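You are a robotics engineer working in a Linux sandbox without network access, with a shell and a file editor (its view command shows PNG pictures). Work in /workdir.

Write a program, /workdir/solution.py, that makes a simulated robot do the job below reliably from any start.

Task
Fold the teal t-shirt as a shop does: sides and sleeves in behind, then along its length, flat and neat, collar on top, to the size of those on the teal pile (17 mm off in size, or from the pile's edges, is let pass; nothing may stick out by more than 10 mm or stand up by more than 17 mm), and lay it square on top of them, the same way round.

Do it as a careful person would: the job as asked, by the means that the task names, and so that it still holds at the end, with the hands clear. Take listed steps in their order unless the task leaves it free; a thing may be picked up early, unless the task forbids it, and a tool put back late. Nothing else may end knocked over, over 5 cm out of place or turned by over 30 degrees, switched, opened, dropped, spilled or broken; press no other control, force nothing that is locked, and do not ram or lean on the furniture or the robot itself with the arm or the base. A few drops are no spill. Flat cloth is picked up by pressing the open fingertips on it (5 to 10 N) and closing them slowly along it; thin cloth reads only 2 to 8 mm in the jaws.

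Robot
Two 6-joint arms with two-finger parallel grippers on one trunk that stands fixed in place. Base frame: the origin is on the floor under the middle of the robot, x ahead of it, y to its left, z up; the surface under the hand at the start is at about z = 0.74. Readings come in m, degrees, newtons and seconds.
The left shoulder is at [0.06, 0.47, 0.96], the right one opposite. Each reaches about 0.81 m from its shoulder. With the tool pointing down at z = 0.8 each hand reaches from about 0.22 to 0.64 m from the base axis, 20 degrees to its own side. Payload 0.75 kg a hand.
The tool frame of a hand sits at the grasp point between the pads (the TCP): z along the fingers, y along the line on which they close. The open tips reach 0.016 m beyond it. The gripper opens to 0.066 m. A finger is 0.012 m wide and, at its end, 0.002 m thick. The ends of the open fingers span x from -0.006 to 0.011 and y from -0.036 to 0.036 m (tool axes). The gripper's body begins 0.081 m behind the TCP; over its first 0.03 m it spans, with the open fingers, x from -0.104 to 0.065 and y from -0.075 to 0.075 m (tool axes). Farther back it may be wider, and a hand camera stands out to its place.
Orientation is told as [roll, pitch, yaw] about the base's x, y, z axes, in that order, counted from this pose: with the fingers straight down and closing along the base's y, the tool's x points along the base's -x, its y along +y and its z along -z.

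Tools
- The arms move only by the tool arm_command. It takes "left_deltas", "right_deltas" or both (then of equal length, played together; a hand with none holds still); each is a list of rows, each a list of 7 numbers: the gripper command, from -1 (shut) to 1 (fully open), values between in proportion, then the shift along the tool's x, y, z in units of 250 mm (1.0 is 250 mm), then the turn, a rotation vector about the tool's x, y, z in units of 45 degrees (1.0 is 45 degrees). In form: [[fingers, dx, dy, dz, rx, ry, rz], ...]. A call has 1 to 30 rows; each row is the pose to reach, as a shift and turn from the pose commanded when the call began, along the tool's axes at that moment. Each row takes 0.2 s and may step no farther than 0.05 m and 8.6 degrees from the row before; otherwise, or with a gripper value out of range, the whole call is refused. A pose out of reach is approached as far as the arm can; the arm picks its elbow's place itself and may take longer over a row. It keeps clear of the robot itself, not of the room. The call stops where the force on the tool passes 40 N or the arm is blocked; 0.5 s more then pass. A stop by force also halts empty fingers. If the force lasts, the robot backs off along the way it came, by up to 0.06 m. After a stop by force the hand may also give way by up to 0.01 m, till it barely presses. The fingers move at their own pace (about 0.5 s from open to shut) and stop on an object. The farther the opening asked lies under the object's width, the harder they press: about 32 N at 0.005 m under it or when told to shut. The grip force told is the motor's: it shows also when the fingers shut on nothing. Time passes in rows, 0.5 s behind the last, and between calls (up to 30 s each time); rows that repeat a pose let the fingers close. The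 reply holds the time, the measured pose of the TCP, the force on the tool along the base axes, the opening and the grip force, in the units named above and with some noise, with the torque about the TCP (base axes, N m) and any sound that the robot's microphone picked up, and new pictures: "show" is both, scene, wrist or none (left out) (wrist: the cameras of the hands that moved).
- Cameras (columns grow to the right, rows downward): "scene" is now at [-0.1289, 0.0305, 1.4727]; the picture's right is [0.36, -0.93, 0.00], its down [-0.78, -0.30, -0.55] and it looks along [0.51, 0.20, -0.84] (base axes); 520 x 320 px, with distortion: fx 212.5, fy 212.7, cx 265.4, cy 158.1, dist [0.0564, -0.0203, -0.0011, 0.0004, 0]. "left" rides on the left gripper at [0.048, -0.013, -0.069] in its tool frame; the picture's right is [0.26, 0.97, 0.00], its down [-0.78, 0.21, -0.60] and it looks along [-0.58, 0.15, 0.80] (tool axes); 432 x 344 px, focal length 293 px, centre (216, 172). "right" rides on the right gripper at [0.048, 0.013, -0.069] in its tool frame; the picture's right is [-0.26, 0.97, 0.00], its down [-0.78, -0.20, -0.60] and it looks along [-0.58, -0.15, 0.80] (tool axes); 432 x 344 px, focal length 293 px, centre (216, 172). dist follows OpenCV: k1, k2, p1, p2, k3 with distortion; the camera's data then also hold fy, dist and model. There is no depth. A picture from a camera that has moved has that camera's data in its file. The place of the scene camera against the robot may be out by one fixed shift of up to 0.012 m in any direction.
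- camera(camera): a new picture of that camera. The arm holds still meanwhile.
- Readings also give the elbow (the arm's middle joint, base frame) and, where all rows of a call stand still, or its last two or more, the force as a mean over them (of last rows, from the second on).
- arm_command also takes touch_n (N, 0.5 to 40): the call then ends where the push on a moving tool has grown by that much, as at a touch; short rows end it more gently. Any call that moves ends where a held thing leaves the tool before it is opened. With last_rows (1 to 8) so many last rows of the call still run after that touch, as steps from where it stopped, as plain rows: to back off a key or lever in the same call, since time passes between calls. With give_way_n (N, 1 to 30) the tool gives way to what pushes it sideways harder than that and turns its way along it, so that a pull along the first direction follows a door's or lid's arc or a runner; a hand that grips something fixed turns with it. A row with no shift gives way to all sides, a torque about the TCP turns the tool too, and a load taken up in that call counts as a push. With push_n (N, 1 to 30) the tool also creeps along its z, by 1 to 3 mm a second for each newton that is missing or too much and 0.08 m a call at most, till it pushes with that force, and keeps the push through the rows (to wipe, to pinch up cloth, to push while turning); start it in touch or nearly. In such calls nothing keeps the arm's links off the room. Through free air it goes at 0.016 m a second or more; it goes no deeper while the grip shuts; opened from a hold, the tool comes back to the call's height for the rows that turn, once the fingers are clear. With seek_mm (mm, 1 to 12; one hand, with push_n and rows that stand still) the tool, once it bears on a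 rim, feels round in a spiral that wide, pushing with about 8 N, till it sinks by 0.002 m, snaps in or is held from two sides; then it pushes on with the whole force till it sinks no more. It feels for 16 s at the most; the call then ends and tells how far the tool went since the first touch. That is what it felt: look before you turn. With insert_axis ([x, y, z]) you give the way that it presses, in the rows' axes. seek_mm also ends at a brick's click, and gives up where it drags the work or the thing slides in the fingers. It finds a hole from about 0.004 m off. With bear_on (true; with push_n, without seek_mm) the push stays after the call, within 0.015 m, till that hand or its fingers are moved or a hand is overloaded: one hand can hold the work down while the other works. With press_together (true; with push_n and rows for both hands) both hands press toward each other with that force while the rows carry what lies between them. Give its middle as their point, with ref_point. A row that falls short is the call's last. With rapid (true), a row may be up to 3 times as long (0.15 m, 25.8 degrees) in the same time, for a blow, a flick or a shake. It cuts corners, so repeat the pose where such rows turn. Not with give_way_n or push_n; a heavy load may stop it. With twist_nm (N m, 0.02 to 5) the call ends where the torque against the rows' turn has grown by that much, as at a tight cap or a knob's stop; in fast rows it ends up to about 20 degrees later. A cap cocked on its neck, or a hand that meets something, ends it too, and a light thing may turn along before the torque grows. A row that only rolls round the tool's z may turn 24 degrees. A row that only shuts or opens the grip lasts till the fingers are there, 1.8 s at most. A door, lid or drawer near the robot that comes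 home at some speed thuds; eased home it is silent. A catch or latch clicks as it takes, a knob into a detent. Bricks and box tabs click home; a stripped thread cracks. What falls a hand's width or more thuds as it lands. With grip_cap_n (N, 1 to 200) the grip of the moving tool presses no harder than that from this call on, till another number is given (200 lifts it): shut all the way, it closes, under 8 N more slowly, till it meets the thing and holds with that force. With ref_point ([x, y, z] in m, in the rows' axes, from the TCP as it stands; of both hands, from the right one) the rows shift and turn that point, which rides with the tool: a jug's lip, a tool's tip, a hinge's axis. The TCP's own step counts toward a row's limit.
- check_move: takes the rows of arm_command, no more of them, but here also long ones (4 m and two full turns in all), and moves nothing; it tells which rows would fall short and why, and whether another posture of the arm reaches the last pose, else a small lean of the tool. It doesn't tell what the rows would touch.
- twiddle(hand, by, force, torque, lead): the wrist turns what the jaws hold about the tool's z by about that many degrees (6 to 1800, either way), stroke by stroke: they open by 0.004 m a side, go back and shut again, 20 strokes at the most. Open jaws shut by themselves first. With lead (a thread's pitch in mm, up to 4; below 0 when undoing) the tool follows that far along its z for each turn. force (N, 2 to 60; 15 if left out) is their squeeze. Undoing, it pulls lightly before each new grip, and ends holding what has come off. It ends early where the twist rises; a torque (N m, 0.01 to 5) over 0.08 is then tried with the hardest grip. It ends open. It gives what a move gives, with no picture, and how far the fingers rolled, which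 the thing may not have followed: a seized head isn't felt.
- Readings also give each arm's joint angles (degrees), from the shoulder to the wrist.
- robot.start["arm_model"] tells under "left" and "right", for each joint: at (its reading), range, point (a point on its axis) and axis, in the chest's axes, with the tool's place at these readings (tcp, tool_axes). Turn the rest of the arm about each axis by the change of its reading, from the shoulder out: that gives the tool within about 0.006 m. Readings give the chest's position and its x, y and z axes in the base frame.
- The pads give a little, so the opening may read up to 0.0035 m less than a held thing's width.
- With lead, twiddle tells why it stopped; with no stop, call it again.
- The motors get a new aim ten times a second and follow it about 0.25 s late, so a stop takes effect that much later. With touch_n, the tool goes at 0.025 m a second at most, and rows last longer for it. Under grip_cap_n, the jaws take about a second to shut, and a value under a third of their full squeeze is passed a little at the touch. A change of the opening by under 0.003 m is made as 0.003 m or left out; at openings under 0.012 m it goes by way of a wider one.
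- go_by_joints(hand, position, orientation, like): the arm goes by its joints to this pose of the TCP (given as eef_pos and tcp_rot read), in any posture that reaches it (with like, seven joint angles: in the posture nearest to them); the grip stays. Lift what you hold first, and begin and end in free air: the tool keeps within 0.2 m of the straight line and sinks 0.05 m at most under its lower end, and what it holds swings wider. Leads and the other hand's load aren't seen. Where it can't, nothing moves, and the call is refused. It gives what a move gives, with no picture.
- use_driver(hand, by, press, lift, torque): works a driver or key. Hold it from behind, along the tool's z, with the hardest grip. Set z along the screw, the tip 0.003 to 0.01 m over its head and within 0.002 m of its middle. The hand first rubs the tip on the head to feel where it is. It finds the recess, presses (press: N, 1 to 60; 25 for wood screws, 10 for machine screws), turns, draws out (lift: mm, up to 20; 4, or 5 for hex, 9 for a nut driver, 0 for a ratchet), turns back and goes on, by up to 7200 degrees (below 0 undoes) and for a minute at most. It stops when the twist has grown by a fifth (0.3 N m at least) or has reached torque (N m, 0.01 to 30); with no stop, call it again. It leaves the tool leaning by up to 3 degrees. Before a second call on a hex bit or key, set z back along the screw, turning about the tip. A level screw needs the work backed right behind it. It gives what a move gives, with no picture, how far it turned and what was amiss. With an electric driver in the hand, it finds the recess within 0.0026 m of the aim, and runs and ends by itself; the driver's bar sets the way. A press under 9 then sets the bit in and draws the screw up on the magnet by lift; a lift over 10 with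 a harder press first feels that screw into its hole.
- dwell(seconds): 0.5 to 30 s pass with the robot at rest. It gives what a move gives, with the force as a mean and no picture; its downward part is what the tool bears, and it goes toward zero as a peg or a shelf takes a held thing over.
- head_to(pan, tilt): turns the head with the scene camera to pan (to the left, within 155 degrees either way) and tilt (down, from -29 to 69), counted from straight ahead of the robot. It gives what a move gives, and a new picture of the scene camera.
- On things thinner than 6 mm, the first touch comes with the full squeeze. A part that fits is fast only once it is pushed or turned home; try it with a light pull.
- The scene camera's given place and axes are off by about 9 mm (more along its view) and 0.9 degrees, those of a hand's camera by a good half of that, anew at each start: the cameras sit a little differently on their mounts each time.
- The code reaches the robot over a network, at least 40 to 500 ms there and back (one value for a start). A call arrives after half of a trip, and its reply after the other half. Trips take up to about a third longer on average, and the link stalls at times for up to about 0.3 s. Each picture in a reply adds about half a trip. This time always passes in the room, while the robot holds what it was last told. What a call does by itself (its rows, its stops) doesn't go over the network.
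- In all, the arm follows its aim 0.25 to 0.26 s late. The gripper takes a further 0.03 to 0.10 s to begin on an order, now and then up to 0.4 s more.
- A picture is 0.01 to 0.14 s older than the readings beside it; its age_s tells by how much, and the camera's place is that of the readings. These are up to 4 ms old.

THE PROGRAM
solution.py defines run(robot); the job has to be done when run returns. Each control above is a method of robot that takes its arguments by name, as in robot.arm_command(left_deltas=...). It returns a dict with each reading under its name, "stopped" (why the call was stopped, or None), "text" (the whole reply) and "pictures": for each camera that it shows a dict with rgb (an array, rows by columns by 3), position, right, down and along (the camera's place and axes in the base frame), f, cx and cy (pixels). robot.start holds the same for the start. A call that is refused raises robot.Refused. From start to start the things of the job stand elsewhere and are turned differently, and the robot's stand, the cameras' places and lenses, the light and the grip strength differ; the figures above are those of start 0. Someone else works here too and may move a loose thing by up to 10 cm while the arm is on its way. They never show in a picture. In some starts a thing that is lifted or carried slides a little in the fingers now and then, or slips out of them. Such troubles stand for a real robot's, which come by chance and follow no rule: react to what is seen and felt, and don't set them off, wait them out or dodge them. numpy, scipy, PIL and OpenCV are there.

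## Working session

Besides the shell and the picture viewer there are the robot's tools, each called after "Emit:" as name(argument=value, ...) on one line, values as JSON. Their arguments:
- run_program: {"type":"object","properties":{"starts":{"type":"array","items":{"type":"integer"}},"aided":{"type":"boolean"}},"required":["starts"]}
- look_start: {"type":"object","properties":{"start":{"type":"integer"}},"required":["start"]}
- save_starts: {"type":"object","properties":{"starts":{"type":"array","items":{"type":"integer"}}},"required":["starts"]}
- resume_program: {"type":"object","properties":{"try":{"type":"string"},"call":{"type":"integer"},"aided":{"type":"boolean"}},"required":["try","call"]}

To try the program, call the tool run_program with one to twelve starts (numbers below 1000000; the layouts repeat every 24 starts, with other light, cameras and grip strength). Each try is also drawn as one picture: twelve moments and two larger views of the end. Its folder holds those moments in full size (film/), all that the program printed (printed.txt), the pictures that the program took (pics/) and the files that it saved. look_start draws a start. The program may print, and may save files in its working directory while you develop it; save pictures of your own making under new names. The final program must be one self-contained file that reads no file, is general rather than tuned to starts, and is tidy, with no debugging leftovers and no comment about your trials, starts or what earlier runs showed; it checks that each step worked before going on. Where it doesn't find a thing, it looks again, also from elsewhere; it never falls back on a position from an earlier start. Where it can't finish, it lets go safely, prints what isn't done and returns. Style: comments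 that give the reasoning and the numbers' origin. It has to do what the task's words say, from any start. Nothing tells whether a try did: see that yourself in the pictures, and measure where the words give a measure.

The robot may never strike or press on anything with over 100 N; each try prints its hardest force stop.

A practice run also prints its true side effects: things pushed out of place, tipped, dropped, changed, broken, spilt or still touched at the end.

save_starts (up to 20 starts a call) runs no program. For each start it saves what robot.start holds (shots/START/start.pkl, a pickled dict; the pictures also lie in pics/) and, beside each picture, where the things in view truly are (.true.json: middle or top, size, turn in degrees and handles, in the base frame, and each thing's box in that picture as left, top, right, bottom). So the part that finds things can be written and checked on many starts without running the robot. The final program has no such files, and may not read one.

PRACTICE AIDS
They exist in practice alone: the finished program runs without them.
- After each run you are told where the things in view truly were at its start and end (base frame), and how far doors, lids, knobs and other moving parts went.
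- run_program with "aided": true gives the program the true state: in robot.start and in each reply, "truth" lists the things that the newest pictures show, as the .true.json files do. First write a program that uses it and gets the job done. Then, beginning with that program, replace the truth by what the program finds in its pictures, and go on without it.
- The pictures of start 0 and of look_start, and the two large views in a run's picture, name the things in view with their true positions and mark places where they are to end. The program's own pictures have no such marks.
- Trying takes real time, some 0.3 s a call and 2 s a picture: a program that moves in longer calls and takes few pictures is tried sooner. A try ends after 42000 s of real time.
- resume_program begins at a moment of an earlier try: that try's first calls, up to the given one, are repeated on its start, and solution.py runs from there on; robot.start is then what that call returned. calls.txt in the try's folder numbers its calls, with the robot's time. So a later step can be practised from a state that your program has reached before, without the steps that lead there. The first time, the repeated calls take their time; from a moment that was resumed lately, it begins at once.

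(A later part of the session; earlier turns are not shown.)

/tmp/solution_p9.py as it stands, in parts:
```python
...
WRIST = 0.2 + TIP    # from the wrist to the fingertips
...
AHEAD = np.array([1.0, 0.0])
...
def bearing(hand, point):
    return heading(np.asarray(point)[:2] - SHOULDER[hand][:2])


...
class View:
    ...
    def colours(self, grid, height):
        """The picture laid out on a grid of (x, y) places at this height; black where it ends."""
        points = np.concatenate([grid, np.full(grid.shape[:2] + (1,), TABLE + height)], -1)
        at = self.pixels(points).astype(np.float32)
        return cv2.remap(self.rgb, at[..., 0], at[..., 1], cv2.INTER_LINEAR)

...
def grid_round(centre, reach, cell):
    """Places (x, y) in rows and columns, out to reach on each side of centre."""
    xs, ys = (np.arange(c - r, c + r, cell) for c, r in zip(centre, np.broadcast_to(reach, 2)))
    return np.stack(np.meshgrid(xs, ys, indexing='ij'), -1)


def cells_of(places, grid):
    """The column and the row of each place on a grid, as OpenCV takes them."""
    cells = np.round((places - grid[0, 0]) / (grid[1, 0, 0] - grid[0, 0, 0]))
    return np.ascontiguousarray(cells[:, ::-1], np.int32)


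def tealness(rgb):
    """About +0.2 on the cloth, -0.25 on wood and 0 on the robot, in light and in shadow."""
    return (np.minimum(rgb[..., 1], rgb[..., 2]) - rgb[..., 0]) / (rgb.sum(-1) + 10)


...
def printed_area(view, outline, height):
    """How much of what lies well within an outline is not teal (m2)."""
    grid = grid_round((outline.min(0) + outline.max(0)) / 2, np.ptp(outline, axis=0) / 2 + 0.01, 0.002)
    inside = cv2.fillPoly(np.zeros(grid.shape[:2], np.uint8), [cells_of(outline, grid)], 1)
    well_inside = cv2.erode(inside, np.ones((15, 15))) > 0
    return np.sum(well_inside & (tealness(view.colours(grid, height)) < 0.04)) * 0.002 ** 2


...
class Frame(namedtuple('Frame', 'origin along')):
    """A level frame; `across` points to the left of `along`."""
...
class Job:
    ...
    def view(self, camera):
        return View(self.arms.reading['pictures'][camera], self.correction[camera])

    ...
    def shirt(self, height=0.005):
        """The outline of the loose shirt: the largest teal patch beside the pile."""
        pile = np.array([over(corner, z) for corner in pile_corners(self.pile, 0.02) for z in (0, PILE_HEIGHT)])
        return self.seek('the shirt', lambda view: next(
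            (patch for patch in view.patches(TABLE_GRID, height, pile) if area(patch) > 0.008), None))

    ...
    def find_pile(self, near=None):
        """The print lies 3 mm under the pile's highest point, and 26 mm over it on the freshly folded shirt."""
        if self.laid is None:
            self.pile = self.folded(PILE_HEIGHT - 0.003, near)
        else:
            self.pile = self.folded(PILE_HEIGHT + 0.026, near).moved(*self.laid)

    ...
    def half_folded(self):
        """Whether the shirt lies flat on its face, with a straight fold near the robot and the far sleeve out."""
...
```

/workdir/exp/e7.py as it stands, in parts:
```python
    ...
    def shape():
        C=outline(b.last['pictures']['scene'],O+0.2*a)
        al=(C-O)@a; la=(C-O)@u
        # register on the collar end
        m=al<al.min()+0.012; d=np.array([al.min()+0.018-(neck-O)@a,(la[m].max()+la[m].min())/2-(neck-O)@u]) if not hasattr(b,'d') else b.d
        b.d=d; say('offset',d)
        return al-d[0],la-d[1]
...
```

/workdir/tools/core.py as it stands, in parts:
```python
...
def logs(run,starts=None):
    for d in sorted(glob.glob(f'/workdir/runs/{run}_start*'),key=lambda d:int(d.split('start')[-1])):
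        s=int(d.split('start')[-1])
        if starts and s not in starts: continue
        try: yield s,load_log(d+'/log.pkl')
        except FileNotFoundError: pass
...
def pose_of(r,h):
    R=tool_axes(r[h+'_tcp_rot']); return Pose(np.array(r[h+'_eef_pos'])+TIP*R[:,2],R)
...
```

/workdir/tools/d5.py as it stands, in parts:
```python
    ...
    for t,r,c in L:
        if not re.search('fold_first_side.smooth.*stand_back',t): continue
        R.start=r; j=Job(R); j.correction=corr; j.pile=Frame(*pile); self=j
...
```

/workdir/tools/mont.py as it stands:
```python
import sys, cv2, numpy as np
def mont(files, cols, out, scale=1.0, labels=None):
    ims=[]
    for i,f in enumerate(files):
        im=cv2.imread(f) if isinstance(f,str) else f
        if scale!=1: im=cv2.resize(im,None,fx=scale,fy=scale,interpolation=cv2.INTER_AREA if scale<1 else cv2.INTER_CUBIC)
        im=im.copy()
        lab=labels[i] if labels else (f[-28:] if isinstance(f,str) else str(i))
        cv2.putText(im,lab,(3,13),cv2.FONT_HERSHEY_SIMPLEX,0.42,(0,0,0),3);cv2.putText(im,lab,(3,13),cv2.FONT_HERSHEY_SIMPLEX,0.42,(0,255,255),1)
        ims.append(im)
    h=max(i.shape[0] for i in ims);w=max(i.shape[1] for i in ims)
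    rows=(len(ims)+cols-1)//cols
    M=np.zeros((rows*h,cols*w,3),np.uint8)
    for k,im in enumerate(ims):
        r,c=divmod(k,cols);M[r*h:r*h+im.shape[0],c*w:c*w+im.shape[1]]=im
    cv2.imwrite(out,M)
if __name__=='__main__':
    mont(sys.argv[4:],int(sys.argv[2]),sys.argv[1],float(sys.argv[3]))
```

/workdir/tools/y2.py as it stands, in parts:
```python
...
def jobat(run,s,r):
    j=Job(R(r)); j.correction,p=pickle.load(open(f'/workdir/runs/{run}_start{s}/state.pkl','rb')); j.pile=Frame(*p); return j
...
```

```bash
cd /workdir && sed -n 740,1030p src/c_job.py; cat src/z_dev.py; cat exp/p9.py
```

```text
        rest, middle = 0.025, np.arange(-0.05, 0.07, 0.02)
        for _ in range(3):
            station = sides((cuff_end + rest, 0.022), (hem_end + rest, 0.022), -6, 16)
            self.carry(self.against_trail(station), step=0.03, show='both')
            outline = self.shirt(0.008)
            width = np.median(frame.rim(outline, 1, middle) + frame.rim(outline, -1, middle))
            excess = width - 0.011 - np.interp(0, (cuff_along, hem_along), STRIP)
            if excess < 0.003:
                break
            rest -= min(2 * excess, 0.04)
        self.let_go(left=-0.03 * unit(across + 0.3 * along), right=-0.02 * across)

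    def fold_length(self):
        """Lays the hem half over the sleeves, so that they stay in when the shirt is turned over."""
        if self.strip_astray():
            self.smooth(self.strip(), SHIRT_LENGTH, CROSSWISE.moved(0, 0, 3))
        outline, strip = self.shirt(), self.strip()

        def near_edge(outline):
            """The frame of the strip's near edge at the sleeves, and the frame of its middle there."""
            middle = strip.moved(strip.of(outline)[:, 0].min() + 0.1)
            point, normal = edge(outline, -strip.across, middle.origin, 0.06)
            return Frame(point, left_of(normal)), middle
        # The hanging hem half will hide the far edge, so the near one has to tell where the middle is.
        edge_to_middle = Frame.way_to(*near_edge(outline))
        # The left hand reaches only the near corner, and only aslant; pitched, the hands also clear each other.
        corners = {}
        for hand, pitch in zip(HANDS, (29, -10)):
            aside, yaw = -SIDE[hand] * strip.across, heading(strip.along) + 90 - 35 * SIDE[hand]
            outward = unit(strip.along + aside)
            corners[hand] = Corner(farthest(outline, outward), outward, -0.01 * (strip.along + aside),
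                                   direction(yaw - 90), yaw, pitch, roll=7)
        places = self.pinch(corners, via=[{h: Pose(over(c.place + [0, 0.1 * SIDE[h]], 0.16), pitched(c.yaw, c.pitch))
                                           for h, c in corners.items()}])
        left, right = (strip.of(self.arms.tip(hand)) for hand in HANDS)
        start, (askew, half) = (left + right) / 2, (right - left) / 2
        # The hem reaches beyond the grips by their distance from it and by the 19 mm that the pinch gathered.
        end = HEM_SHORT + np.mean([strip.of(place)[0] for place in places.values()]) - start[0] + 0.019

        def hem(frame, along, height, slope, leans):
            """The grip that is nearer the hem's edge leads in the cloth's own direction, or the strip hangs askew."""
            ahead, up = askew * direction(slope)
            return {h: reaching(h, over(frame.at(along - SIDE[h] * ahead, -SIDE[h] * (half + 0.003)),
                                        height - SIDE[h] * up),
                                leaned(pitched(corners[h].yaw, corners[h].pitch), -SIDE[h] * frame.along, lean))
                    for h, lean in zip(HANDS, leans)}
        # The hands share too little room for the whole fold, so they first draw the strip on, to y = -0.195.
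        grip = strip.moved(*start)
        self.carry(hem(grip, 0.02, 0.1, 50, (8, 0)), step=0.035)
        self.carry(self.against_trail(hem(grip, grip.origin[1] + 0.195, 0.225, 75, (18, 0))), step=0.035, show='both')
        outline = self.shirt()
        collar = near_edge(outline)[0].moved(*edge_to_middle)
        # The hands stay as far off the strip's middle as they gripped it; the hem falls 3 mm outward.
        collar = collar.moved(collar.of(outline)[:, 0].min(), 0.8 * start[1] - 0.003)
        self.carry(hem(collar, end + 0.17, 0.22, 90, (12, 0)), hem(collar, end + 0.05, 0.095, 120, (4, 16)),
                   step=0.04, show='both')
        self.carry(self.against_trail(hem(collar, end, 0.032, 170, (0, 26))), step=0.03, show='both')
        self.let_go(left=-0.03 * collar.along, right=-0.03 * collar.along)

    # ---- onto the pile

    def stage(self):
        """Turns the folded shirt's collar end toward the robot; it lags the fingers by a twelfth of the turn."""
        shirt = self.packet(direction(-90))[0]
        for _ in range(3):
            lag = shirt.turn_to(STAGE) / 12
            self.slide(shirt, STAGE.moved(0, 0, lag), 0.03, 4, skew=min(40, 6 * lag))
            shirt = self.packet(STAGE.along)[0]
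            if shirt.near(STAGE, 0.03, 10):
                return
        raise Trouble('the folded shirt does not slide')

    def true_up(self):
        """Pushes the pile's top shirt back where it has slipped off those below it to the left."""
        pieces = self.view('scene').patches(grid_round(self.pile.origin, 0.25, 0.002), 2 / 3 * PILE_HEIGHT)
        slip = np.median(self.pile.rim(np.vstack([self.pile.origin, *pieces]), -1, (-0.05, 0, 0.05))) - PILE_WIDTH / 2
        # A neat pile reads up to 15 mm; the shirts' round edges make a slip look 15 mm less than it is.
        stroke = Stroke(self.pile, -90, slip + 0.025, 0)
        if slip > 0.022 and stroke.possible(0):
            self.push_pile(stroke)

    def fetch_pile(self):
        """Slides the pile onto the bench: one hand brings it within reach of both, and both turn it."""
        self.track_pile()
        for _ in range(14):
            way = BENCH.origin - self.pile.origin
            if way[1] > 0.03:
                # Short legs: even if the top shirt came along alone, its middle would stay over the others.
                leg = unit(way) * min(np.linalg.norm(way) + 0.01, 0.08)
                self.drag_pile(Frame(self.pile.origin + leg, self.pile.along))
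            else:
                # The soft arms take up about 7 degrees of a turn.
                goal = BENCH.moved(0, 0, np.clip(2 * self.pile.turn_to(BENCH), -7, 7))
                self.slide(self.pile, goal, PILE_HEIGHT + 0.02, 6, part=0.006)
                self.find_pile(goal)
            self.true_up()
            if self.pile.near(BENCH, 0.025, 8):
                return
        if not self.pile.near(BENCH, 0.045, 15):
            raise Trouble('the pile does not slide')

    def turn_onto_pile(self):
        """Takes the folded shirt by both ends of its crease, lets it hang and lays it face up on the pile."""
        shirt, length = self.packet(STAGE.along)
        # The hands lean apart. The left one has to lean far to reach the pile, and does so from the first.
        pitch = {'left': -28, 'right': -12}

        def holding(frame, along, half, height, lean=0):
            yaw = heading(frame.along)
            return {h: reaching(h, over(frame.at(along, half * SIDE[h]), height),
                                leaned(pitched(yaw + (90 - lean / 2) * SIDE[h], pitch[h]), -frame.along, lean))
                    for h in HANDS}
        # The bite is 40 mm deep: a side that is not caught inside the crease would swing open.
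        self.pinch({h: Corner(shirt.at(length / 2 - 0.008, 0.09 * SIDE[h]), unit(SIDE[h] * shirt.across + shirt.along),
                              -0.015 * shirt.along - 0.023 * SIDE[h] * shirt.across, shirt.along,
                              heading(shirt.along) + 90 * SIDE[h], pitch[h], roll=3, opening=0.056, height=0.015,
                              shape='rounded') for h in HANDS},
                   hover=0.075, via=[holding(shirt, 0.1, 0.1, 0.2)])
        left, right = (self.arms.tip(hand)[:2] for hand in HANDS)
        start, half = Frame((left + right) / 2, -left_of(unit(left - right))), np.linalg.norm(left - right) / 2
        # How far the grips seem aside and askew on the shirt is partly the cameras' error: make up for 40 % of it.
        _, aside, askew = shirt.way_to(start)
        goal = self.pile.moved(-PILE_LENGTH / 2, 0.4 * aside, -0.4 * askew).moved(*LAY)

        def at(along, height, lean):
            return holding(goal, along, half + 0.002, PILE_HEIGHT + height, lean)
        # Slowly, or the sides swing open.
        self.carry(holding(start, 0, half, 0.06), step=0.03, show='both')
        self.carry(holding(start, 0, half + 0.002, 0.3), step=0.04)
        self.carry(at(0.19, 0.235, 18), step=0.016, show='both')
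        # The collar end touches down at the pile's far end, and the rest is lowered toward the robot.
        # A hand that sags by 1 mm more than the other would shift that end by 1.5 mm.
        for along, height in (0.193, 0.195), (0.168, 0.165), (0.13, 0.127), (0.083, 0.09), (0.037, 0.057), (0, 0.024):
            self.carry(self.against_trail(at(along, height, 15 + 15 * along)), step=0.02, show='both')
        self.let_go(left=-0.028 * goal.along, right=-0.028 * goal.along)

    def pat(self):
        """Presses the air out from under the shirt's thickest places: the shoulders, the sleeves and the crease."""
        def above(place, height):
            tip = over(self.pile.at(*place), PILE_HEIGHT + height)
            return {'right': reaching('right', tip, pitched(heading(self.pile.along)), gap=OPEN)}
        rows = (0.095, 0.022), (0.06, -0.04), (0.02, 0.03), (-0.035, -0.04), (-0.092, 0.04)
        places = [(along, side * across) for along, across in rows for side in (1, -1)]
        self.arms.move(above(places[0], 0.1))
        for place in places:
            self.arms.move(*(above(place, height) for height in (0.06, 0.008, 0.008, 0.07)), step=0.035)
        self.stand_back(hands=('right',))

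    def lay_on_pile(self):
        """Lays the shirt on, and checks it from above."""
        # From this far the hand's camera is off by centimetres, but by the same in both looks.
        pile, bare = self.from_above(PILE_HEIGHT)
        self.attempt(self.turn_onto_pile, 2)
        self.laid = 0, 0, 0
        self.pat()
        self.laid = self.folded(PILE_HEIGHT + 0.026, self.pile).way_to(self.pile)
        shirt, outline = self.from_above(PILE_HEIGHT + 0.013)
        # Shirt and pile are of one colour: what shows beyond the bare pile is the shirt.
        beyond = np.vstack([shirt.origin, outline[depths(bare, outline) < 0]])
        places, size = pile.of(beyond), np.array([PILE_LENGTH, PILE_WIDTH])
        # The task lets 17 mm pass, and the camera measures to about 3 mm.
        if np.max(np.abs(places) - size / 2) > 0.014:
            raise Trouble('the shirt does not lie square on the pile')
        if np.max(np.ptp(places, axis=0) - size) > 0.014:
            raise Trouble('the folded shirt is larger than those of the pile')
        if np.abs(shirt.of(beyond)[:, 1]).max() > PILE_WIDTH / 2 + 0.014:
            raise Trouble('a side of the shirt sticks out')

    def return_pile(self):
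        """Pushes the pile back by its lowest shirt: pressing on top would slide the folded shirt off.

        It may end 5 cm and 30 degrees from its place; the aim is half of that.
        """
        for _ in range(9):
            strokes = [] if self.pile.near(self.home, 0.025, 15) else way_home(self.pile, self.home)[1]
            if not strokes:
                break
            self.push_pile(strokes[0])
        if not self.pile.near(self.home, 0.04, 25):
            raise Trouble('the pile is not back in its place')

    # ---- after a step that did not work

    def draw_out(self):
        """Lets the shirt hang from the left hand, shakes it and draws it onto the table, lowest bit first."""
        def at(x, y, height, lean):
            return {'left': reaching('left', over((x, y), height), pitched(-45), lean)}
        self.carry(raised({'left': self.arms.aim['left']}, 0.3), at(0.46, 0.08, 0.56, 55))
        self.carry(*[at(0.46, 0.08, 0.45, 55), at(0.46, 0.08, 0.58, 55)] * 2, step=0.149, turn=25, rapid=True)
        self.carry(at(0.5, -0.04, 0.52, 65), at(0.5, -0.04, 0.5, 65), at(0.385, 0.14, 0.27, 25),
                   at(0.29, 0.29, 0.025, 6), show='scene')

    def pinch_chest(self):
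        """The left hand takes the shirt that lies on the pile."""
        tip = over(self.pile.at(0.02, 0.04), PILE_HEIGHT + 0.03)
        station = {'left': Pose(tip, pressing('left', tip, bearing('left', tip), 14, AHEAD, 0), 0.04)}
        if not self.arms.move(raised(station, 0.08), station):
            raise Trouble('the pile cannot be reached')
        self.close_on(station, 7)
        self.carry(raised({'left': self.arms.aim['left']}, 0.04))

    def pinch_longest(self):
        """The left hand takes the bit that sticks out farthest, of those that it reaches; or else the nearest."""
        outline = self.shirt(0.008)
        middle = outline.mean(0)
        tips = {way: farthest(outline, direction(way)) for way in range(-180, 180, 10)}
        ways = [way for way, tip in tips.items()
                if tip[0] > 0.3 and 0.32 < np.linalg.norm(tip - SHOULDER['left'][:2]) < REACH]
        self.pinch_outermost(left=max(ways, key=lambda way: (tips[way] - middle) @ direction(way),
                                      default=bearing('left', middle) + 180))

    def untangle(self):
        """Finds the cuffs of a shirt that lies anyhow, and spreads it by them.

        Hung by any place, its lowest bit is a cuff, the collar or a corner of the hem. Hung by that, the
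        lowest is the one across from it. Spread by these two, the shirt shows a third corner between
        them, toward the hem's end. An armpit lies to one side of that corner, and to the other its
        fellow: the other cuff if it is a cuff, or else the hem's other corner.
        """
        self.pinch_longest()
        self.draw_out()
        self.let_go()
        self.pinch_longest()
        self.draw_out()
        self.pinch_outermost(right=-58)
        self.spread(NEARBY, 0.25)
        outline = self.shirt()
        (along, across), dents = NEARBY.of(outline).T, depths(outline, outline)
        armpit = np.argmax(dents * (along > 0.06))
        beside = np.roll(across, -armpit)[np.roll(dents, -armpit) < 0.003][[0, -1]]
        hem_side, armpit_side = np.sign([min(beside, key=abs), across[armpit]])
        self.pinch_outermost(**{h: 27 * hem_side if SIDE[h] == armpit_side else 112 * SIDE[h] for h in HANDS})
        if hem_side != armpit_side:
            self.spread(NEARBY, HALF_BODY - 0.012, SHIRT_LENGTH + 0.02)
            self.pinch_outermost(left=75, right=-75)
        self.spread_by_cuffs()

    def start_over(self):
        """Gets the shirt back to lying spread, wherever and however it is now."""
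        self.put_down()
        if self.laid is not None:
            self.attempt(self.pinch_chest)
            self.laid = None
            self.draw_out()
            self.let_go()
            self.find_pile(self.pile)
            self.push_pile(Stroke(self.pile, -90, 0.16, 0))
        self.make_room()
        self.attempt(self.untangle, 5)

    def give_up(self):
        """Lets go of the shirt and leaves the pile in its place."""
        self.put_down()
        if self.home is not None:
            self.track_pile()
            self.return_pile()


def run(robot):
    job = Job(robot)
    folding = [('folding the first side in', job.fold_first_side),
               ('folding the second side in', lambda: job.attempt(job.fold_far_side, 2)),
               ('folding the shirt along its length', lambda: job.attempt(job.fold_length, 2)),
               ('turning the folded shirt', job.stage),
               ('fetching the pile', job.fetch_pile),
               ('laying the shirt square on the pile', job.lay_on_pile),
               ('putting the pile back', job.return_pile)]
    steps = [('finding the pile', job.survey), ('spreading the shirt', job.open_heap), *folding]
    # An outline that has no shape to speak of ends in an error of numpy's or OpenCV's.
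    mishaps = Trouble, robot.Refused, ValueError, cv2.error
    for rounds_left in reversed(range(4)):
        try:
            while steps:
                steps[0][1]()
                del steps[0]
            print('Done: the shirt lies folded on the pile.')
            return
        except mishaps as trouble:
            if not rounds_left or job.home is None or len(steps) == 1:
                print(f'Stopped, since {trouble}. Not done: {", ".join(name for name, _ in steps[:-1] or steps)}.')
                break
            print(f'Starting over, since {trouble}.')
            steps = [('spreading the shirt anew', job.start_over), *folding]
    try:
        job.give_up()
    except mishaps as trouble:
        print(f'The pile may not be in its place, since {trouble}.')

# ======================= development harness (not part of the final program)
import inspect, pickle, time, os
LOGF = open('log.txt', 'w')
def say(*a): print(*[np.round(x, 4).tolist() if isinstance(x, np.ndarray) else x for x in a], file=LOGF, flush=True)
def things(r):
    t = r.get('truth'); return (t['things'] if isinstance(t, dict) else t) or []
def true_shirt(r):
    t = [x for x in things(r) if x['name'] == 'teal t-shirt']; return t[0] if t else None
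def variant(batch):
    for k in range(100):
        try: os.close(os.open(f'/tmp/variant_{batch}_{k}', os.O_CREAT | os.O_EXCL)); return k
        except FileExistsError: pass
class Tap:
    def __init__(s, robot):
        s.r = robot; s.start = robot.start; s.Refused = robot.Refused; s.t0 = time.time(); s.log = [('start', dict(robot.start), None)]; s.notes = []
    def __getattr__(s, name):
        def call(**kw):
            f = inspect.currentframe().f_back; names = []; arms = None
            while f and f.f_code.co_name not in ('run', 'core_run'):
                if f.f_code.co_name == 'move': arms = f.f_locals.get('self'); rows = f.f_locals['rows']; last = f.f_locals['last']
                elif not f.f_code.co_name.startswith(('<', 'wrapped')): names.append(f.f_code.co_name)
                f = f.f_back
            r = getattr(s.r, name)(**kw)
            hs = [h for h in HANDS if h + '_deltas' in kw]
            tag = '.'.join(names[::-1]) + ('!' if 'push_n' in kw else '') + ' ' + ('both' if len(hs) == 2 else hs[0] if hs else name)
            s.log.append((tag, dict(r), {h: tuple(rows[h][last]) for h in hs} if arms else None))
            say(f"[{len(s.log)-1}] {tag} t={r.get('time_s')} real={time.time()-s.t0:.0f}", r.get('stopped') or '', [l for l in r['text'].split('\n') if 'reach' in l or 'sound' in l] or '')
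            for h in hs:
                R = tool_axes(r[h + '_tcp_rot']); tip = np.array(r[h + '_eef_pos']) + TIP * R[:, 2]
                m = min(slack(h, p.tip, p.axes) for p in rows[h][1:])
                say('    ', h, 'tip', tip, r[h + '_tcp_rot'], 'err', np.round(1000 * (tip - rows[h][last].tip)).astype(int), 'F', r[h + '_contact_force'], 'gap', r[h + '_finger_gap'], f'!!slack {m:.3f}' if m < -0.002 else '', f"!!j7 {r[h+'_joint angles'][6]}" if abs(r[h+'_joint angles'][6])>168 else '')
            t = true_shirt(r)
            if t: say('     shirt', t['own_corners'], t['neck'], t['top_z'])
            return r
        return call
    def save(s):
        def small(p): return dict(p, rgb=cv2.imencode('.jpg', np.asarray(p['rgb'], np.uint8), [cv2.IMWRITE_JPEG_QUALITY, 96, cv2.IMWRITE_JPEG_SAMPLING_FACTOR, cv2.IMWRITE_JPEG_SAMPLING_FACTOR_444])[1])
        pickle.dump([(t, dict(r, pictures={k: small(p) for k, p in (r.get('pictures') or {}).items()}), c) for t, r, c in s.log], open('log.pkl', 'wb'))
def load_log(path):
    L = pickle.load(open(path, 'rb'))
    for _, r, _ in L:
        for p in (r.get('pictures') or {}).values():
            if np.ndim(p['rgb']) < 3: p['rgb'] = cv2.imdecode(p['rgb'], cv2.IMREAD_COLOR)
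    return L

import glob
def resumed(robot,run):
    for d in glob.glob(f'/workdir/runs/{run}_start*'):
        if f"t={robot.start['time_s']} " not in open(d+'/log.txt').read(): continue
        for i,(t,r,c) in enumerate(load_log(d+'/log.pkl')):
            if r['time_s']==robot.start['time_s'] and np.allclose(r['left_eef_pos'],robot.start['left_eef_pos'],atol=0.0006) and np.allclose(r['right_eef_pos'],robot.start['right_eef_pos'],atol=0.0006):
                j=Job(robot); j.correction,p=pickle.load(open(d+'/state.pkl','rb')); j.pile=Frame(*p)
                pickle.dump((j.correction,tuple(j.pile)),open('state.pkl','wb'))
                if c: j.arms.aim.update({h:Pose(*p) for h,p in c.items()})
                j.arms.reading=r
                return j,int(d.split('start')[-1]),t
def resumed_aside(robot,run):
    for d in glob.glob(f'/workdir/runs/{run}_start*'):
        T=open(d+'/log.txt').read(); k=T.find(f"t={robot.start['time_s']} ")
        if k<0 or 'stand_back' not in T[T.rfind('\n',0,k):k]: continue
        j=Job(robot); j.correction,p=pickle.load(open(d+'/state.pkl','rb')); j.home=Frame(*pickle.load(open(d+'/home.pkl','rb')))
        x,y,h=map(float,re.findall(r'> folded -> F\((.*?),(.*?),(.*?)\)',T[:k])[-1]); j.pile=Frame(np.array([x,y]),direction(h))
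        pickle.dump((j.correction,tuple(j.pile)),open('state.pkl','wb'))
        j.arms.aim={h: Pose(np.array([0.3, 0.45 * SIDE[h], 1.12]), pitched(-20 * SIDE[h], 25), OPEN) for h in HANDS}
        j.stand_back()
        return j,int(d.split('start')[-1])
def tell(j,tag=''):
    r=j.arms.reading; T=true_shirt(r); p=[x for x in things(r) if x['name'].startswith('fold') and x['centre'][2]>0.785]
    if T and p:
        f=Frame(np.array(p[0]['centre'][:2]),direction(p[0]['yaw']+90)); c=np.array(T['corners'])
        say('TELL',tag,p[0]['centre'],p[0]['yaw'],np.round(1000*np.c_[f.of(c),c[:,2]-0.802]).astype(int).tolist(),T['top_z'])
def slabs(j,tag):
    S=sorted([x for x in things(j.arms.reading) if x['name'].startswith('fold')],key=lambda x:-x['centre'][2])
    say('SLABS',tag,[(x['centre'][0],x['centre'][1],x['yaw']+90) for x in S])
def scan(j,place,height=0.02,back=True):
    axes = pitched(bearing('right', place) - 150, -37)
    camera = axes @ np.array([0.048, 0.013, -0.069 - TIP]); side=np.append(axes[:2,1],0)
    for k in (-1,1):
        st={'right': Pose(over(place, height + 0.33) - camera+0.04*k*side+0.03*np.append(unit(axes[:2,0]),0)*-1, axes, OPEN)}
        j.arms.move(st,st,st,show='wrist')
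    if back: j.stand_back()
def _spy(name):
    f=getattr(Job,name)
    def wrapped(self,*a,**k):
        r=f(self,*a,**k); say('  >',name,*[x for x in a if isinstance(x,str)],*([a[1].place] if name=='corner_close_up' else []),'->',short(r)); return r
    setattr(Job,name,wrapped)
def short(r):
    if isinstance(r,Frame): return f"F({r.origin[0]:.3f},{r.origin[1]:.3f},{heading(r.along):.1f})"
    if isinstance(r,tuple): return ' '.join(short(x) for x in r)
    return str(np.round(r,4)) if isinstance(r,(float,np.ndarray)) else str(r)
for n in ('corner_close_up','rectangle','body_frame','folded','half_folded'): _spy(n)
def _mishap(self,*a): Exception.__init__(self,*a); say('MISHAP',inspect.currentframe().f_back.f_code.co_name,*a)
Trouble.__init__=_mishap
def _after(name,g):
    f=getattr(Job,name)
    def wrapped(self,*a,**k):
        r=f(self,*a,**k); g(self); return r
    setattr(Job,name,wrapped)
def _keep(j): pickle.dump((j.correction,tuple(j.pile)),open('state.pkl','wb')); pickle.dump(tuple(j.home),open('home.pkl','wb')); say('HOME',short(j.home)); slabs(j,'start')
_after('survey',_keep)
_after('fetch_pile',lambda j:slabs(j,'fetched'))
_after('turn_onto_pile',lambda j:tell(j,'laid'))
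_after('pat',lambda j:tell(j,'patted'))
_after('return_pile',lambda j:(slabs(j,'home'),tell(j,'end')))
def rep(j):
    T=true_shirt(j.arms.reading); f=inspect.currentframe().f_back.f_back
    if not T or f.f_code.co_name!='turn_onto_pile': return
    l,r=(j.arms.tip(h) for h in HANDS); m=(l+r)/2; f=Frame(m[:2],-left_of(unit((l-r)[:2])))
    say('REP',*[f"{nm} {np.round(1000*np.r_[f.of(p),p[2]-m[2]]).astype(int)}" for nm,p in zip(('h0','h1','c0','c1','neck'),T['own_corners']+[T['neck']])],'tilt',round(1000*(l-r)[2]),'span',round(1000*np.linalg.norm(l-r)),'head',round(heading(f.along),1))
_after('carry',rep); _after('pinch',rep)
_way=way_home
def way_home(pile,home,most=4,margin=0.0,bound=np.inf):
    r=_way(pile,home,most,margin,bound)
    if not margin: say('PLAN',short(pile),round(r[0],3),[(s.side,round(s.length,3),round(s.bend*s.length),short(s.end())) for s in r[1]])
    return r
whole=run
def run(robot):
    t=Tap(robot)
    try: job(t)
    except Trouble as e: say('TROUBLE',e); print('TROUBLE',e)
    finally: t.save()
def held(j):
    T=true_shirt(j.arms.reading)
    if T:
        C=np.array(T['own_corners']+[T['neck']])
        say('HELD',*[(h[0],round(1000*j.arms.gap(h),1),np.round(1000*np.linalg.norm(C-j.arms.tip(h),axis=1)).astype(int).tolist()) for h in HANDS if j.arms.holds(h)],'span',round(1000*np.linalg.norm(j.arms.tip('left')-j.arms.tip('right'))))
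_after('carry',held)
class Enough(Exception): pass
_T0=time.time()
def _cap(name,limit):
    f=getattr(Job,name)
    def wrapped(self,*a,**k):
        self.robot.save()
        if time.time()-_T0>limit: raise Enough()
        return f(self,*a,**k)
    setattr(Job,name,wrapped)
_cap('untangle',95*60); _cap('fold_far_side',115*60); _cap('lay_crosswise',110*60)
def _peek(f,h):
    def g(j): j.look_down(f,h); j.stand_back()
    return g
_after('stage',_peek(STAGE,0.02))
def job(robot):
    say('variant 0')
    try: whole(robot)
    except Enough: print('cut by the harness')
```

```bash
cd /workdir && cat tools/y2.py tools/core.py tools/e5.py; ls runs | sed 's/_start.*//' | uniq -c | tail -25; df -h /workdir | tail -1; nproc
```

```text
exec(open('tools/core.py').read())
class R:
    def __init__(s,r): s.start=r
def jobat(run,s,r):
    j=Job(R(r)); j.correction,p=pickle.load(open(f'/workdir/runs/{run}_start{s}/state.pkl','rb')); j.pile=Frame(*p); return j
if __name__=='__main__':
 for run in sys.argv[1].split(','):
  for s,L in logs(run):
    k=[i for i,(t,r,_) in enumerate(L) if 'fold_far_side' in t]
    if not k: continue
    pin=[i for i in k if 'pinch!' in L[i][0]][-1]; car=[i for i in k if 'carry' in L[i][0]][-1]; end=k[-1]
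    j=jobat(run,s,L[pin][1]); _,f=j.near_fold_frame(); tips={h:f.of(j.arms.tip(h)) for h in HANDS}
    T=true_shirt(L[pin][1]); oc=np.array(T['own_corners'])
    far=lambda a:a[np.argmax(a[:,0])]
    tc,th=f.of(far(oc[2:])),f.of(far(oc[:2]))
    out=[]
    for i in (car,end):
        o=jobat(run,s,L[i][1]).shirt(0.008); pl=np.array([-0.12,-0.06,0,0.06,0.12,0.18])
        a,c=f.of(o).T
        W=[np.ptp(c[np.abs(a-p)<0.005]) if (np.abs(a-p)<0.005).any() else 0 for p in pl]; N=np.min(c[np.abs(a)<0.005])
        out.append((np.round(1000*np.array(W)).astype(int).tolist(),round(1000*N)))
    j2=jobat(run,s,L[car][1]); oc2=np.array(true_shirt(L[car][1])['own_corners']); ic=2+np.argmax(oc[2:,0]); ih=np.argmax(oc[:2,0])
    oc3=np.array(true_shirt(L[end][1])['own_corners'])
    mm=lambda v:round(1000*v)
    print(run,s,*out,'| tip/true at pinch',mm(tips['left'][1]),mm(tc[1]),mm(tips['right'][1]),mm(th[1]),'| at end',mm(f.of(j2.arms.tip('left'))[1]),mm(f.of(oc2[ic])[1]),mm(f.of(oc3[ic])[1]),'/',mm(f.of(j2.arms.tip('right'))[1]),mm(f.of(oc2[ih])[1]),mm(f.of(oc3[ih])[1]))
import glob,pickle,numpy as np,cv2,sys
sys.path.insert(0,'/workdir/tools')
from mont import mont
for f in sorted(glob.glob('/workdir/src/[a-y]_*.py')): exec(compile(open(f).read(),f,'exec'))
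def load_log(path):
    L = pickle.load(open(path, 'rb'))
    for _, r, _ in L:
        for p in (r.get('pictures') or {}).values():
            if np.ndim(p['rgb']) < 3: p['rgb'] = cv2.imdecode(p['rgb'], cv2.IMREAD_COLOR)
    return L
def logs(run,starts=None):
    for d in sorted(glob.glob(f'/workdir/runs/{run}_start*'),key=lambda d:int(d.split('start')[-1])):
        s=int(d.split('start')[-1])
        if starts and s not in starts: continue
        try: yield s,load_log(d+'/log.pkl')
        except FileNotFoundError: pass
def things(r):
    t = r.get('truth'); return (t['things'] if isinstance(t, dict) else t) or []
def true_shirt(r):
    t = [x for x in things(r) if x['name'] == 'teal t-shirt']; return t[0] if t else None
def true_pile(L):
    for _,r,_ in L:
        for x in things(r):
            if x['name'].startswith('folded') and x['centre'][2]>0.785: return x
def pose_of(r,h):
    R=tool_axes(r[h+'_tcp_rot']); return Pose(np.array(r[h+'_eef_pos'])+TIP*R[:,2],R)
np.set_printoptions(precision=4,suppress=True,linewidth=200)
exec(open('tools/y2.py').read().split("if __name__")[0])
mm=lambda v:np.round(1000*np.asarray(v)).astype(int)
ims=[];labs=[]
def draw(W,g,h,lab):
    u,v=np.meshgrid(np.arange(0.15,-0.15,-0.0009),np.arange(0.135,-0.135,-0.0009),indexing='ij'); G=g.origin+u[...,None]*g.along+v[...,None]*g.across
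    im=np.ascontiguousarray(np.clip(W.colours(G,h)*1.2,0,255).astype(np.uint8)[...,::-1])
    for m,c in ((0,(0,255,255)),(0.017,(0,0,255))):
        cv2.rectangle(im,(round((0.135-0.0945-m)/0.0009),round((0.15-0.1145-m)/0.0009)),(round((0.135+0.0945+m)/0.0009),round((0.15+0.1145+m)/0.0009)),c,1)
    ims.append(im); labs.append(lab)
for run in sys.argv[1].split(','):
  for s,L in logs(run):
    corr=pickle.load(open(f'/workdir/runs/{run}_start{s}/state.pkl','rb'))[0]
    downs=[i for i,(t,r,_) in enumerate(L) if 'from_above' in t and 'right' in (r.get('pictures') or {})]
    g=None
    for i in downs:
        after=any('.pat' in L[k][0] for k in range(i-8,i))
        h=PILE_HEIGHT+0.013*after; V=View(L[i][1]['pictures']['right'],corr['right'])
        F=[x for x in folded_shirts(V,grid_round(BENCH.origin,0.2,0.001),h) if x[0].near(BENCH,0.1,25)]
        if not F: print(s,i,'none'); continue
        if not after: g,bare=F[0]; continue
        f,o=F[0]; out=np.vstack([f.origin,o[depths(bare,o)<0]]); q=g.of(out); w=f.of(out); T=true_shirt(L[i][1])
        print(run,s,i,'ends',mm([-q[:,0].min()-0.1145,q[:,0].max()-0.1145]),'L,R',mm([q[:,1].max()-0.0945,-q[:,1].min()-0.0945]),'size',mm(np.ptp(q,axis=0)),'own L,R',mm([w[:,1].max(),-w[:,1].min()]),'print',np.round(np.array(g.way_to(f))*(1000,1000,1)),'top',T and mm(T['top_z']-0.802))
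        draw(V,g,h,f'{s}.{i}')
mont(ims,6,'/tmp/a.png',1.0,labs)
      1 076
      4 077
      1 078
      1 079
      1 080
      1 081
      1 082
      1 083
     12 084
      1 085
     12 086
     12 087
     12 088
     12 089
      6 090
      6 091
      6 092
      1 093
      1 094
     12 095
     12 096
     12 097
     12 098
     12 099
      1 100
/dev/vda        252G  8.3G   73G  11% /
2
```

```bash
cd /workdir && cat > tools/f1.py <<'E'
exec(open('tools/y2.py').read().split("if __name__")[0])
ims=[];labs=[]
for run in sys.argv[1].split(','):
  for s,L in logs(run):
    for i,(t,r,_) in enumerate(L):
      if 'fold_first_side.smooth' in t and 'stand_back' in t and 'scene' in (r.get('pictures') or {}):
        try:
          j=jobat(run,s,r)
          if any('start_over' in x[0] for x in L[:i]):
              j.pile=Frame(np.array([0.4,-0.45]),AHEAD); j.find_pile(j.pile)
          o=j.shirt(); V=j.view('scene')
          grid = grid_round((o.min(0) + o.max(0)) / 2, np.ptp(o, axis=0) / 2 + 0.01, 0.002)
          inside = cv2.fillPoly(np.zeros(grid.shape[:2], np.uint8), [cells_of(o, grid)], 1)
          wi = cv2.erode(inside, np.ones((15, 15))) > 0
          T=tealness(V.colours(grid,0.005))
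          print(run,s,i,j.half_folded(),'printed cm2',round(1e4*printed_area(V,o,0.005),1),'min teal',round(float(T[wi].min()),3),'median',round(float(np.median(T[wi])),3))
          if printed_area(V,o,0.005)>0: ims.append(np.ascontiguousarray(V.colours(grid_round((0.45,0.14),(0.25,0.28),0.002),0.005).astype(np.uint8)[::-1,::-1,::-1])); labs.append(f'{run}.{s}.{i}')
        except Exception as e: print(run,s,i,'err',repr(e))
mont(ims,5,'/tmp/a.png',1.0,labs)
E
python3 tools/f1.py 087,088,089,095,099
```

```text
088 252 29 True printed cm2 0.0 min teal 0.137 median 0.179
088 254 29 True printed cm2 0.0 min teal 0.122 median 0.169
088 256 29 True printed cm2 0.0 min teal 0.1 median 0.166
095 288 29 True printed cm2 0.0 min teal 0.095 median 0.17
095 289 50 True printed cm2 0.0 min teal 0.124 median 0.182
095 290 29 True printed cm2 0.0 min teal 0.111 median 0.157
095 291 29 True printed cm2 0.0 min teal 0.11 median 0.166
095 292 29 True printed cm2 0.0 min teal 0.124 median 0.175
095 293 29 True printed cm2 0.0 min teal 0.101 median 0.149
095 295 29 True printed cm2 0.0 min teal 0.127 median 0.176
095 297 29 True printed cm2 0.0 min teal 0.12 median 0.172
095 299 29 True printed cm2 0.0 min teal 0.093 median 0.139
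095 303 34 True printed cm2 0.0 min teal 0.1 median 0.163
095 305 80 True printed cm2 0.0 min teal 0.104 median 0.163
095 307 29 False printed cm2 0.0 min teal 0.112 median 0.184
095 307 42 False printed cm2 43.8 min teal -0.258 median 0.181
095 307 55 True printed cm2 0.0 min teal 0.126 median 0.183
099 372 33 True printed cm2 0.0 min teal 0.102 median 0.186
099 372 196 True printed cm2 0.0 min teal 0.111 median 0.185
099 373 33 True printed cm2 0.0 min teal 0.12 median 0.172
099 373 214 False printed cm2 34.0 min teal -0.194 median 0.17
099 373 227 True printed cm2 0.0 min teal 0.112 median 0.173
099 374 43 True printed cm2 0.0 min teal 0.097 median 0.164
099 374 225 False printed cm2 31.3 min teal -0.282 median 0.159
099 374 238 True printed cm2 0.0 min teal 0.105 median 0.164
099 375 38 True printed cm2 0.0 min teal 0.09 median 0.149
099 376 33 True printed cm2 0.0 min teal 0.119 median 0.175
099 377 38 True printed cm2 0.0 min teal 0.105 median 0.163
099 378 33 True printed cm2 0.0 min teal 0.118 median 0.181
099 378 192 False printed cm2 28.4 min teal -0.138 median 0.179
099 378 210 False printed cm2 0.0 min teal 0.127 median 0.181
099 378 233 True printed cm2 9.5 min teal -0.101 median 0.182
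099 379 33 True printed cm2 0.0 min teal 0.124 median 0.17
099 384 33 False printed cm2 0.0 min teal 0.084 median 0.16
099 384 46 False printed cm2 40.3 min teal -0.224 median 0.161
099 384 59 True printed cm2 0.0 min teal 0.112 median 0.164
099 385 33 True printed cm2 0.0 min teal 0.096 median 0.154
099 386 33 True printed cm2 0.0 min teal 0.109 median 0.165
099 388 33 True printed cm2 0.0 min teal 0.092 median 0.152
099 388 217 True printed cm2 0.0 min teal 0.087 median 0.151
```

```bash
cd /workdir && cat > tools/f2.py <<'E'
exec(open('tools/y2.py').read().split("if __name__")[0])
mm=lambda v:np.round(1000*np.asarray(v)).astype(int)
for run in sys.argv[1].split(','):
  for s,L in logs(run):
    last=None
    for i,(t,r,c) in enumerate(L):
      if 'pinch_open_side.pinch' in t and c and 'left' in c:
        body="robot's body" in r['text']
        if body or 'close_on' in t or 'pinch!' in t:
          tip,ax,_=c['left']; w=tip-WRIST*ax[:,2]
          print(run,s,i,'BODY' if body else 'ok  ','tip',mm(tip[:2]),'wrist',mm(w),'bearing',round(bearing('left',w),1),'elbow',mm(r['left_elbow']),'right',mm(pose_of(r,'right').tip[:2]), [l for l in r['text'].split('\n') if 'body' in l] or '')
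E
python3 tools/f2.py 088,095,099
```

```text
088 252 20 ok   tip [ 291 -129] wrist [251 -81 973] bearing -70.9 elbow [ 159  188 1026] right [582 -81] 
088 254 20 ok   tip [ 322 -104] wrist [281 -69 968] bearing -67.7 elbow [ 177  194 1019] right [663 -46] 
088 256 20 ok   tip [ 320 -132] wrist [271 -70 962] bearing -68.6 elbow [ 169  193 1029] right [625 -84] 
095 288 20 ok   tip [ 289 -119] wrist [250 -72 964] bearing -70.7 elbow [ 157  191 1041] right [561 -89] 
095 289 20 ok   tip [ 310 -120] wrist [265 -64 963] bearing -69.0 elbow [ 167  194 1039] right [605 -84] 
095 289 25 ok   tip [ 313 -130] wrist [253 -66 971] bearing -70.2 elbow [ 162  192 1038] right [606 -83] 
095 289 30 ok   tip [ 322 -124] wrist [282 -53 964] bearing -67.0 elbow [ 176  196 1028] right [606 -83] 
095 289 35 ok   tip [ 332 -127] wrist [262 -57 967] bearing -69.0 elbow [ 170  193 1029] right [606 -83] 
095 289 41 ok   tip [ 332 -151] wrist [272 -47 946] bearing -67.7 elbow [ 176  195 1025] right [616 -79] 
095 290 20 ok   tip [ 313 -109] wrist [270 -61 972] bearing -68.4 elbow [ 168  198 1048] right [609 -78] 
095 291 20 ok   tip [ 289 -140] wrist [241 -71 956] bearing -71.5 elbow [ 154  192 1046] right [592 -87] 
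095 292 20 ok   tip [ 285 -133] wrist [240 -71 958] bearing -71.6 elbow [ 157  194 1047] right [581 -89] 
095 293 20 ok   tip [ 308 -145] wrist [255 -64 957] bearing -69.9 elbow [ 161  193 1041] right [601 -84] 
095 295 20 ok   tip [ 295 -143] wrist [245 -69 958] bearing -71.0 elbow [ 158  192 1040] right [580 -81] 
095 297 20 ok   tip [ 289 -118] wrist [247 -70 977] bearing -70.9 elbow [ 157  193 1045] right [566 -79] 
095 299 20 ok   tip [ 317 -151] wrist [255 -53 949] bearing -69.6 elbow [ 161  197 1055] right [616 -66] 
095 303 20 ok   tip [ 321 -143] wrist [264 -56 948] bearing -68.8 elbow [ 165  198 1053] right [632 -57] 
095 303 25 ok   tip [ 314 -161] wrist [241 -54 948] bearing -71.0 elbow [ 157  192 1043] right [633 -57] 
095 305 20 ok   tip [ 307 -117] wrist [262 -68 963] bearing -69.4 elbow [ 166  193 1037] right [630 -78] 
095 305 25 ok   tip [ 307 -136] wrist [242 -65 968] bearing -71.2 elbow [ 157  188 1027] right [631 -78] 
095 305 30 ok   tip [ 315 -137] wrist [270 -60 973] bearing -68.4 elbow [ 169  194 1035] right [631 -78] 
095 305 35 ok   tip [ 314 -136] wrist [240 -66 957] bearing -71.4 elbow [ 158  190 1035] right [631 -78] 
095 305 41 ok   tip [ 310 -138] wrist [257 -63 943] bearing -69.7 elbow [ 167  194 1036] right [673 -64] 
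095 305 46 ok   tip [ 329 -151] wrist [257 -55 955] bearing -69.4 elbow [ 163  191 1032] right [674 -64] 
095 305 51 ok   tip [ 328 -151] wrist [274 -50 950] bearing -67.6 elbow [ 175  195 1030] right [674 -64] 
095 305 56 ok   tip [ 323 -150] wrist [245 -60 947] bearing -70.7 elbow [ 161  191 1034] right [674 -64] 
095 305 71 ok   tip [ 308 -130] wrist [258 -68 954] bearing -69.8 elbow [ 163  192 1035] right [659 -61] 
095 307 20 ok   tip [ 310 -147] wrist [254 -60 950] bearing -69.9 elbow [ 160  196 1051] right [631 -52] 
099 372 24 ok   tip [ 292 -149] wrist [240 -67 953] bearing -71.4 elbow [ 154  192 1046] right [581 -90] 
099 372 177 ok   tip [ 298 -155] wrist [238 -61 944] bearing -71.5 elbow [ 153  194 1053] right [ 579 -145] 
099 372 182 ok   tip [ 288 -146] wrist [224 -75 944] bearing -73.2 elbow [ 150  190 1043] right [ 579 -145] 
099 372 187 ok   tip [ 308 -159] wrist [254 -57 943] bearing -69.8 elbow [ 162  196 1050] right [ 580 -145] 
099 373 24 ok   tip [ 306 -135] wrist [254 -61 958] bearing -69.9 elbow [ 163  195 1047] right [612 -71] 
099 373 200 BODY tip [ 272 -175] wrist [214 -69 939] bearing -74.0 elbow [ 141  196 1069] right [ 586 -145] ["left hand out of reach, approached as far as the arm can: row 1 (row 1: the arm would meet the robot's body; short by 0.011 m and 2.0 degrees)"]
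099 373 205 ok   tip [ 279 -164] wrist [226 -70 935] bearing -72.9 elbow [ 145  189 1045] right [ 588 -134] 
099 374 24 ok   tip [ 301 -111] wrist [260 -68 969] bearing -69.6 elbow [ 165  194 1039] right [606 -89] 
099 374 29 ok   tip [ 312 -113] wrist [258 -68 958] bearing -69.8 elbow [ 163  193 1037] right [607 -88] 
099 374 34 ok   tip [ 322 -120] wrist [283 -56 959] bearing -67.0 elbow [ 178  201 1044] right [607 -88] 
099 374 185 ok   tip [ 314 -117] wrist [266 -61 965] bearing -68.8 elbow [ 165  197 1049] right [660 -52] 
099 374 190 ok   tip [ 305 -119] wrist [247 -73 956] bearing -70.9 elbow [ 160  191 1037] right [660 -52] 
099 374 195 ok   tip [ 316 -119] wrist [277 -61 959] bearing -67.8 elbow [ 173  196 1037] right [660 -51] 
099 374 200 ok   tip [ 327 -115] wrist [258 -63 955] bearing -69.7 elbow [ 163  194 1042] right [660 -51] 
099 374 206 ok   tip [ 326 -122] wrist [275 -55 955] bearing -67.7 elbow [ 174  198 1041] right [631 -69] 
099 374 211 ok   tip [ 334 -126] wrist [270 -58 957] bearing -68.3 elbow [ 171  196 1039] right [632 -69] 
099 374 216 ok   tip [ 339 -123] wrist [294 -47 949] bearing -65.7 elbow [ 183  202 1041] right [632 -69] 
099 375 24 ok   tip [ 308 -135] wrist [255 -61 952] bearing -69.8 elbow [ 163  198 1055] right [625 -51] 
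099 375 29 ok   tip [ 317 -147] wrist [248 -58 946] bearing -70.4 elbow [ 156  196 1055] right [626 -52] 
099 376 24 ok   tip [ 309 -127] wrist [263 -66 966] bearing -69.3 elbow [ 165  193 1037] right [597 -77] 
099 377 24 ok   tip [ 302 -128] wrist [254 -66 977] bearing -70.1 elbow [ 164  191 1029] right [611 -74] 
099 377 29 ok   tip [ 310 -128] wrist [250 -64 959] bearing -70.4 elbow [ 161  192 1039] right [611 -74] 
099 378 24 ok   tip [ 298 -147] wrist [245 -65 948] bearing -70.9 elbow [ 156  195 1054] right [597 -78] 
099 378 134 BODY tip [ 267 -169] wrist [214 -73 941] bearing -74.2 elbow [ 143  193 1060] right [ 562 -109] ["left hand out of reach, approached as far as the arm can: row 1 (row 1: the arm would meet the robot's body; short by 0.009 m and 1.0 degrees)"]
099 378 138 BODY tip [ 275 -166] wrist [222 -70 941] bearing -73.4 elbow [ 143  195 1066] right [ 566 -104] ["left hand out of reach, approached as far as the arm can: row 1 (row 1: the arm would meet the robot's body; short by 0.004 m and 1.0 degrees)"]
099 378 183 ok   tip [ 289 -156] wrist [234 -67 939] bearing -72.1 elbow [ 149  192 1051] right [ 599 -100] 
099 379 24 ok   tip [ 299 -144] wrist [247 -63 962] bearing -70.7 elbow [ 158  194 1047] right [593 -78] 
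099 384 24 ok   tip [ 296 -142] wrist [246 -68 959] bearing -70.9 elbow [ 158  191 1038] right [587 -86] 
099 385 24 ok   tip [ 303 -114] wrist [261 -66 957] bearing -69.5 elbow [ 164  193 1038] right [ 592 -100] 
099 386 24 ok   tip [ 305 -117] wrist [261 -67 960] bearing -69.5 elbow [ 164  195 1044] right [617 -87] 
099 388 24 ok   tip [ 279 -123] wrist [238 -74 964] bearing -71.9 elbow [ 153  193 1050] right [567 -94] 
099 388 208 ok   tip [ 291 -126] wrist [246 -69 964] bearing -71.0 elbow [ 157  193 1047] right [ 584 -109] 
```

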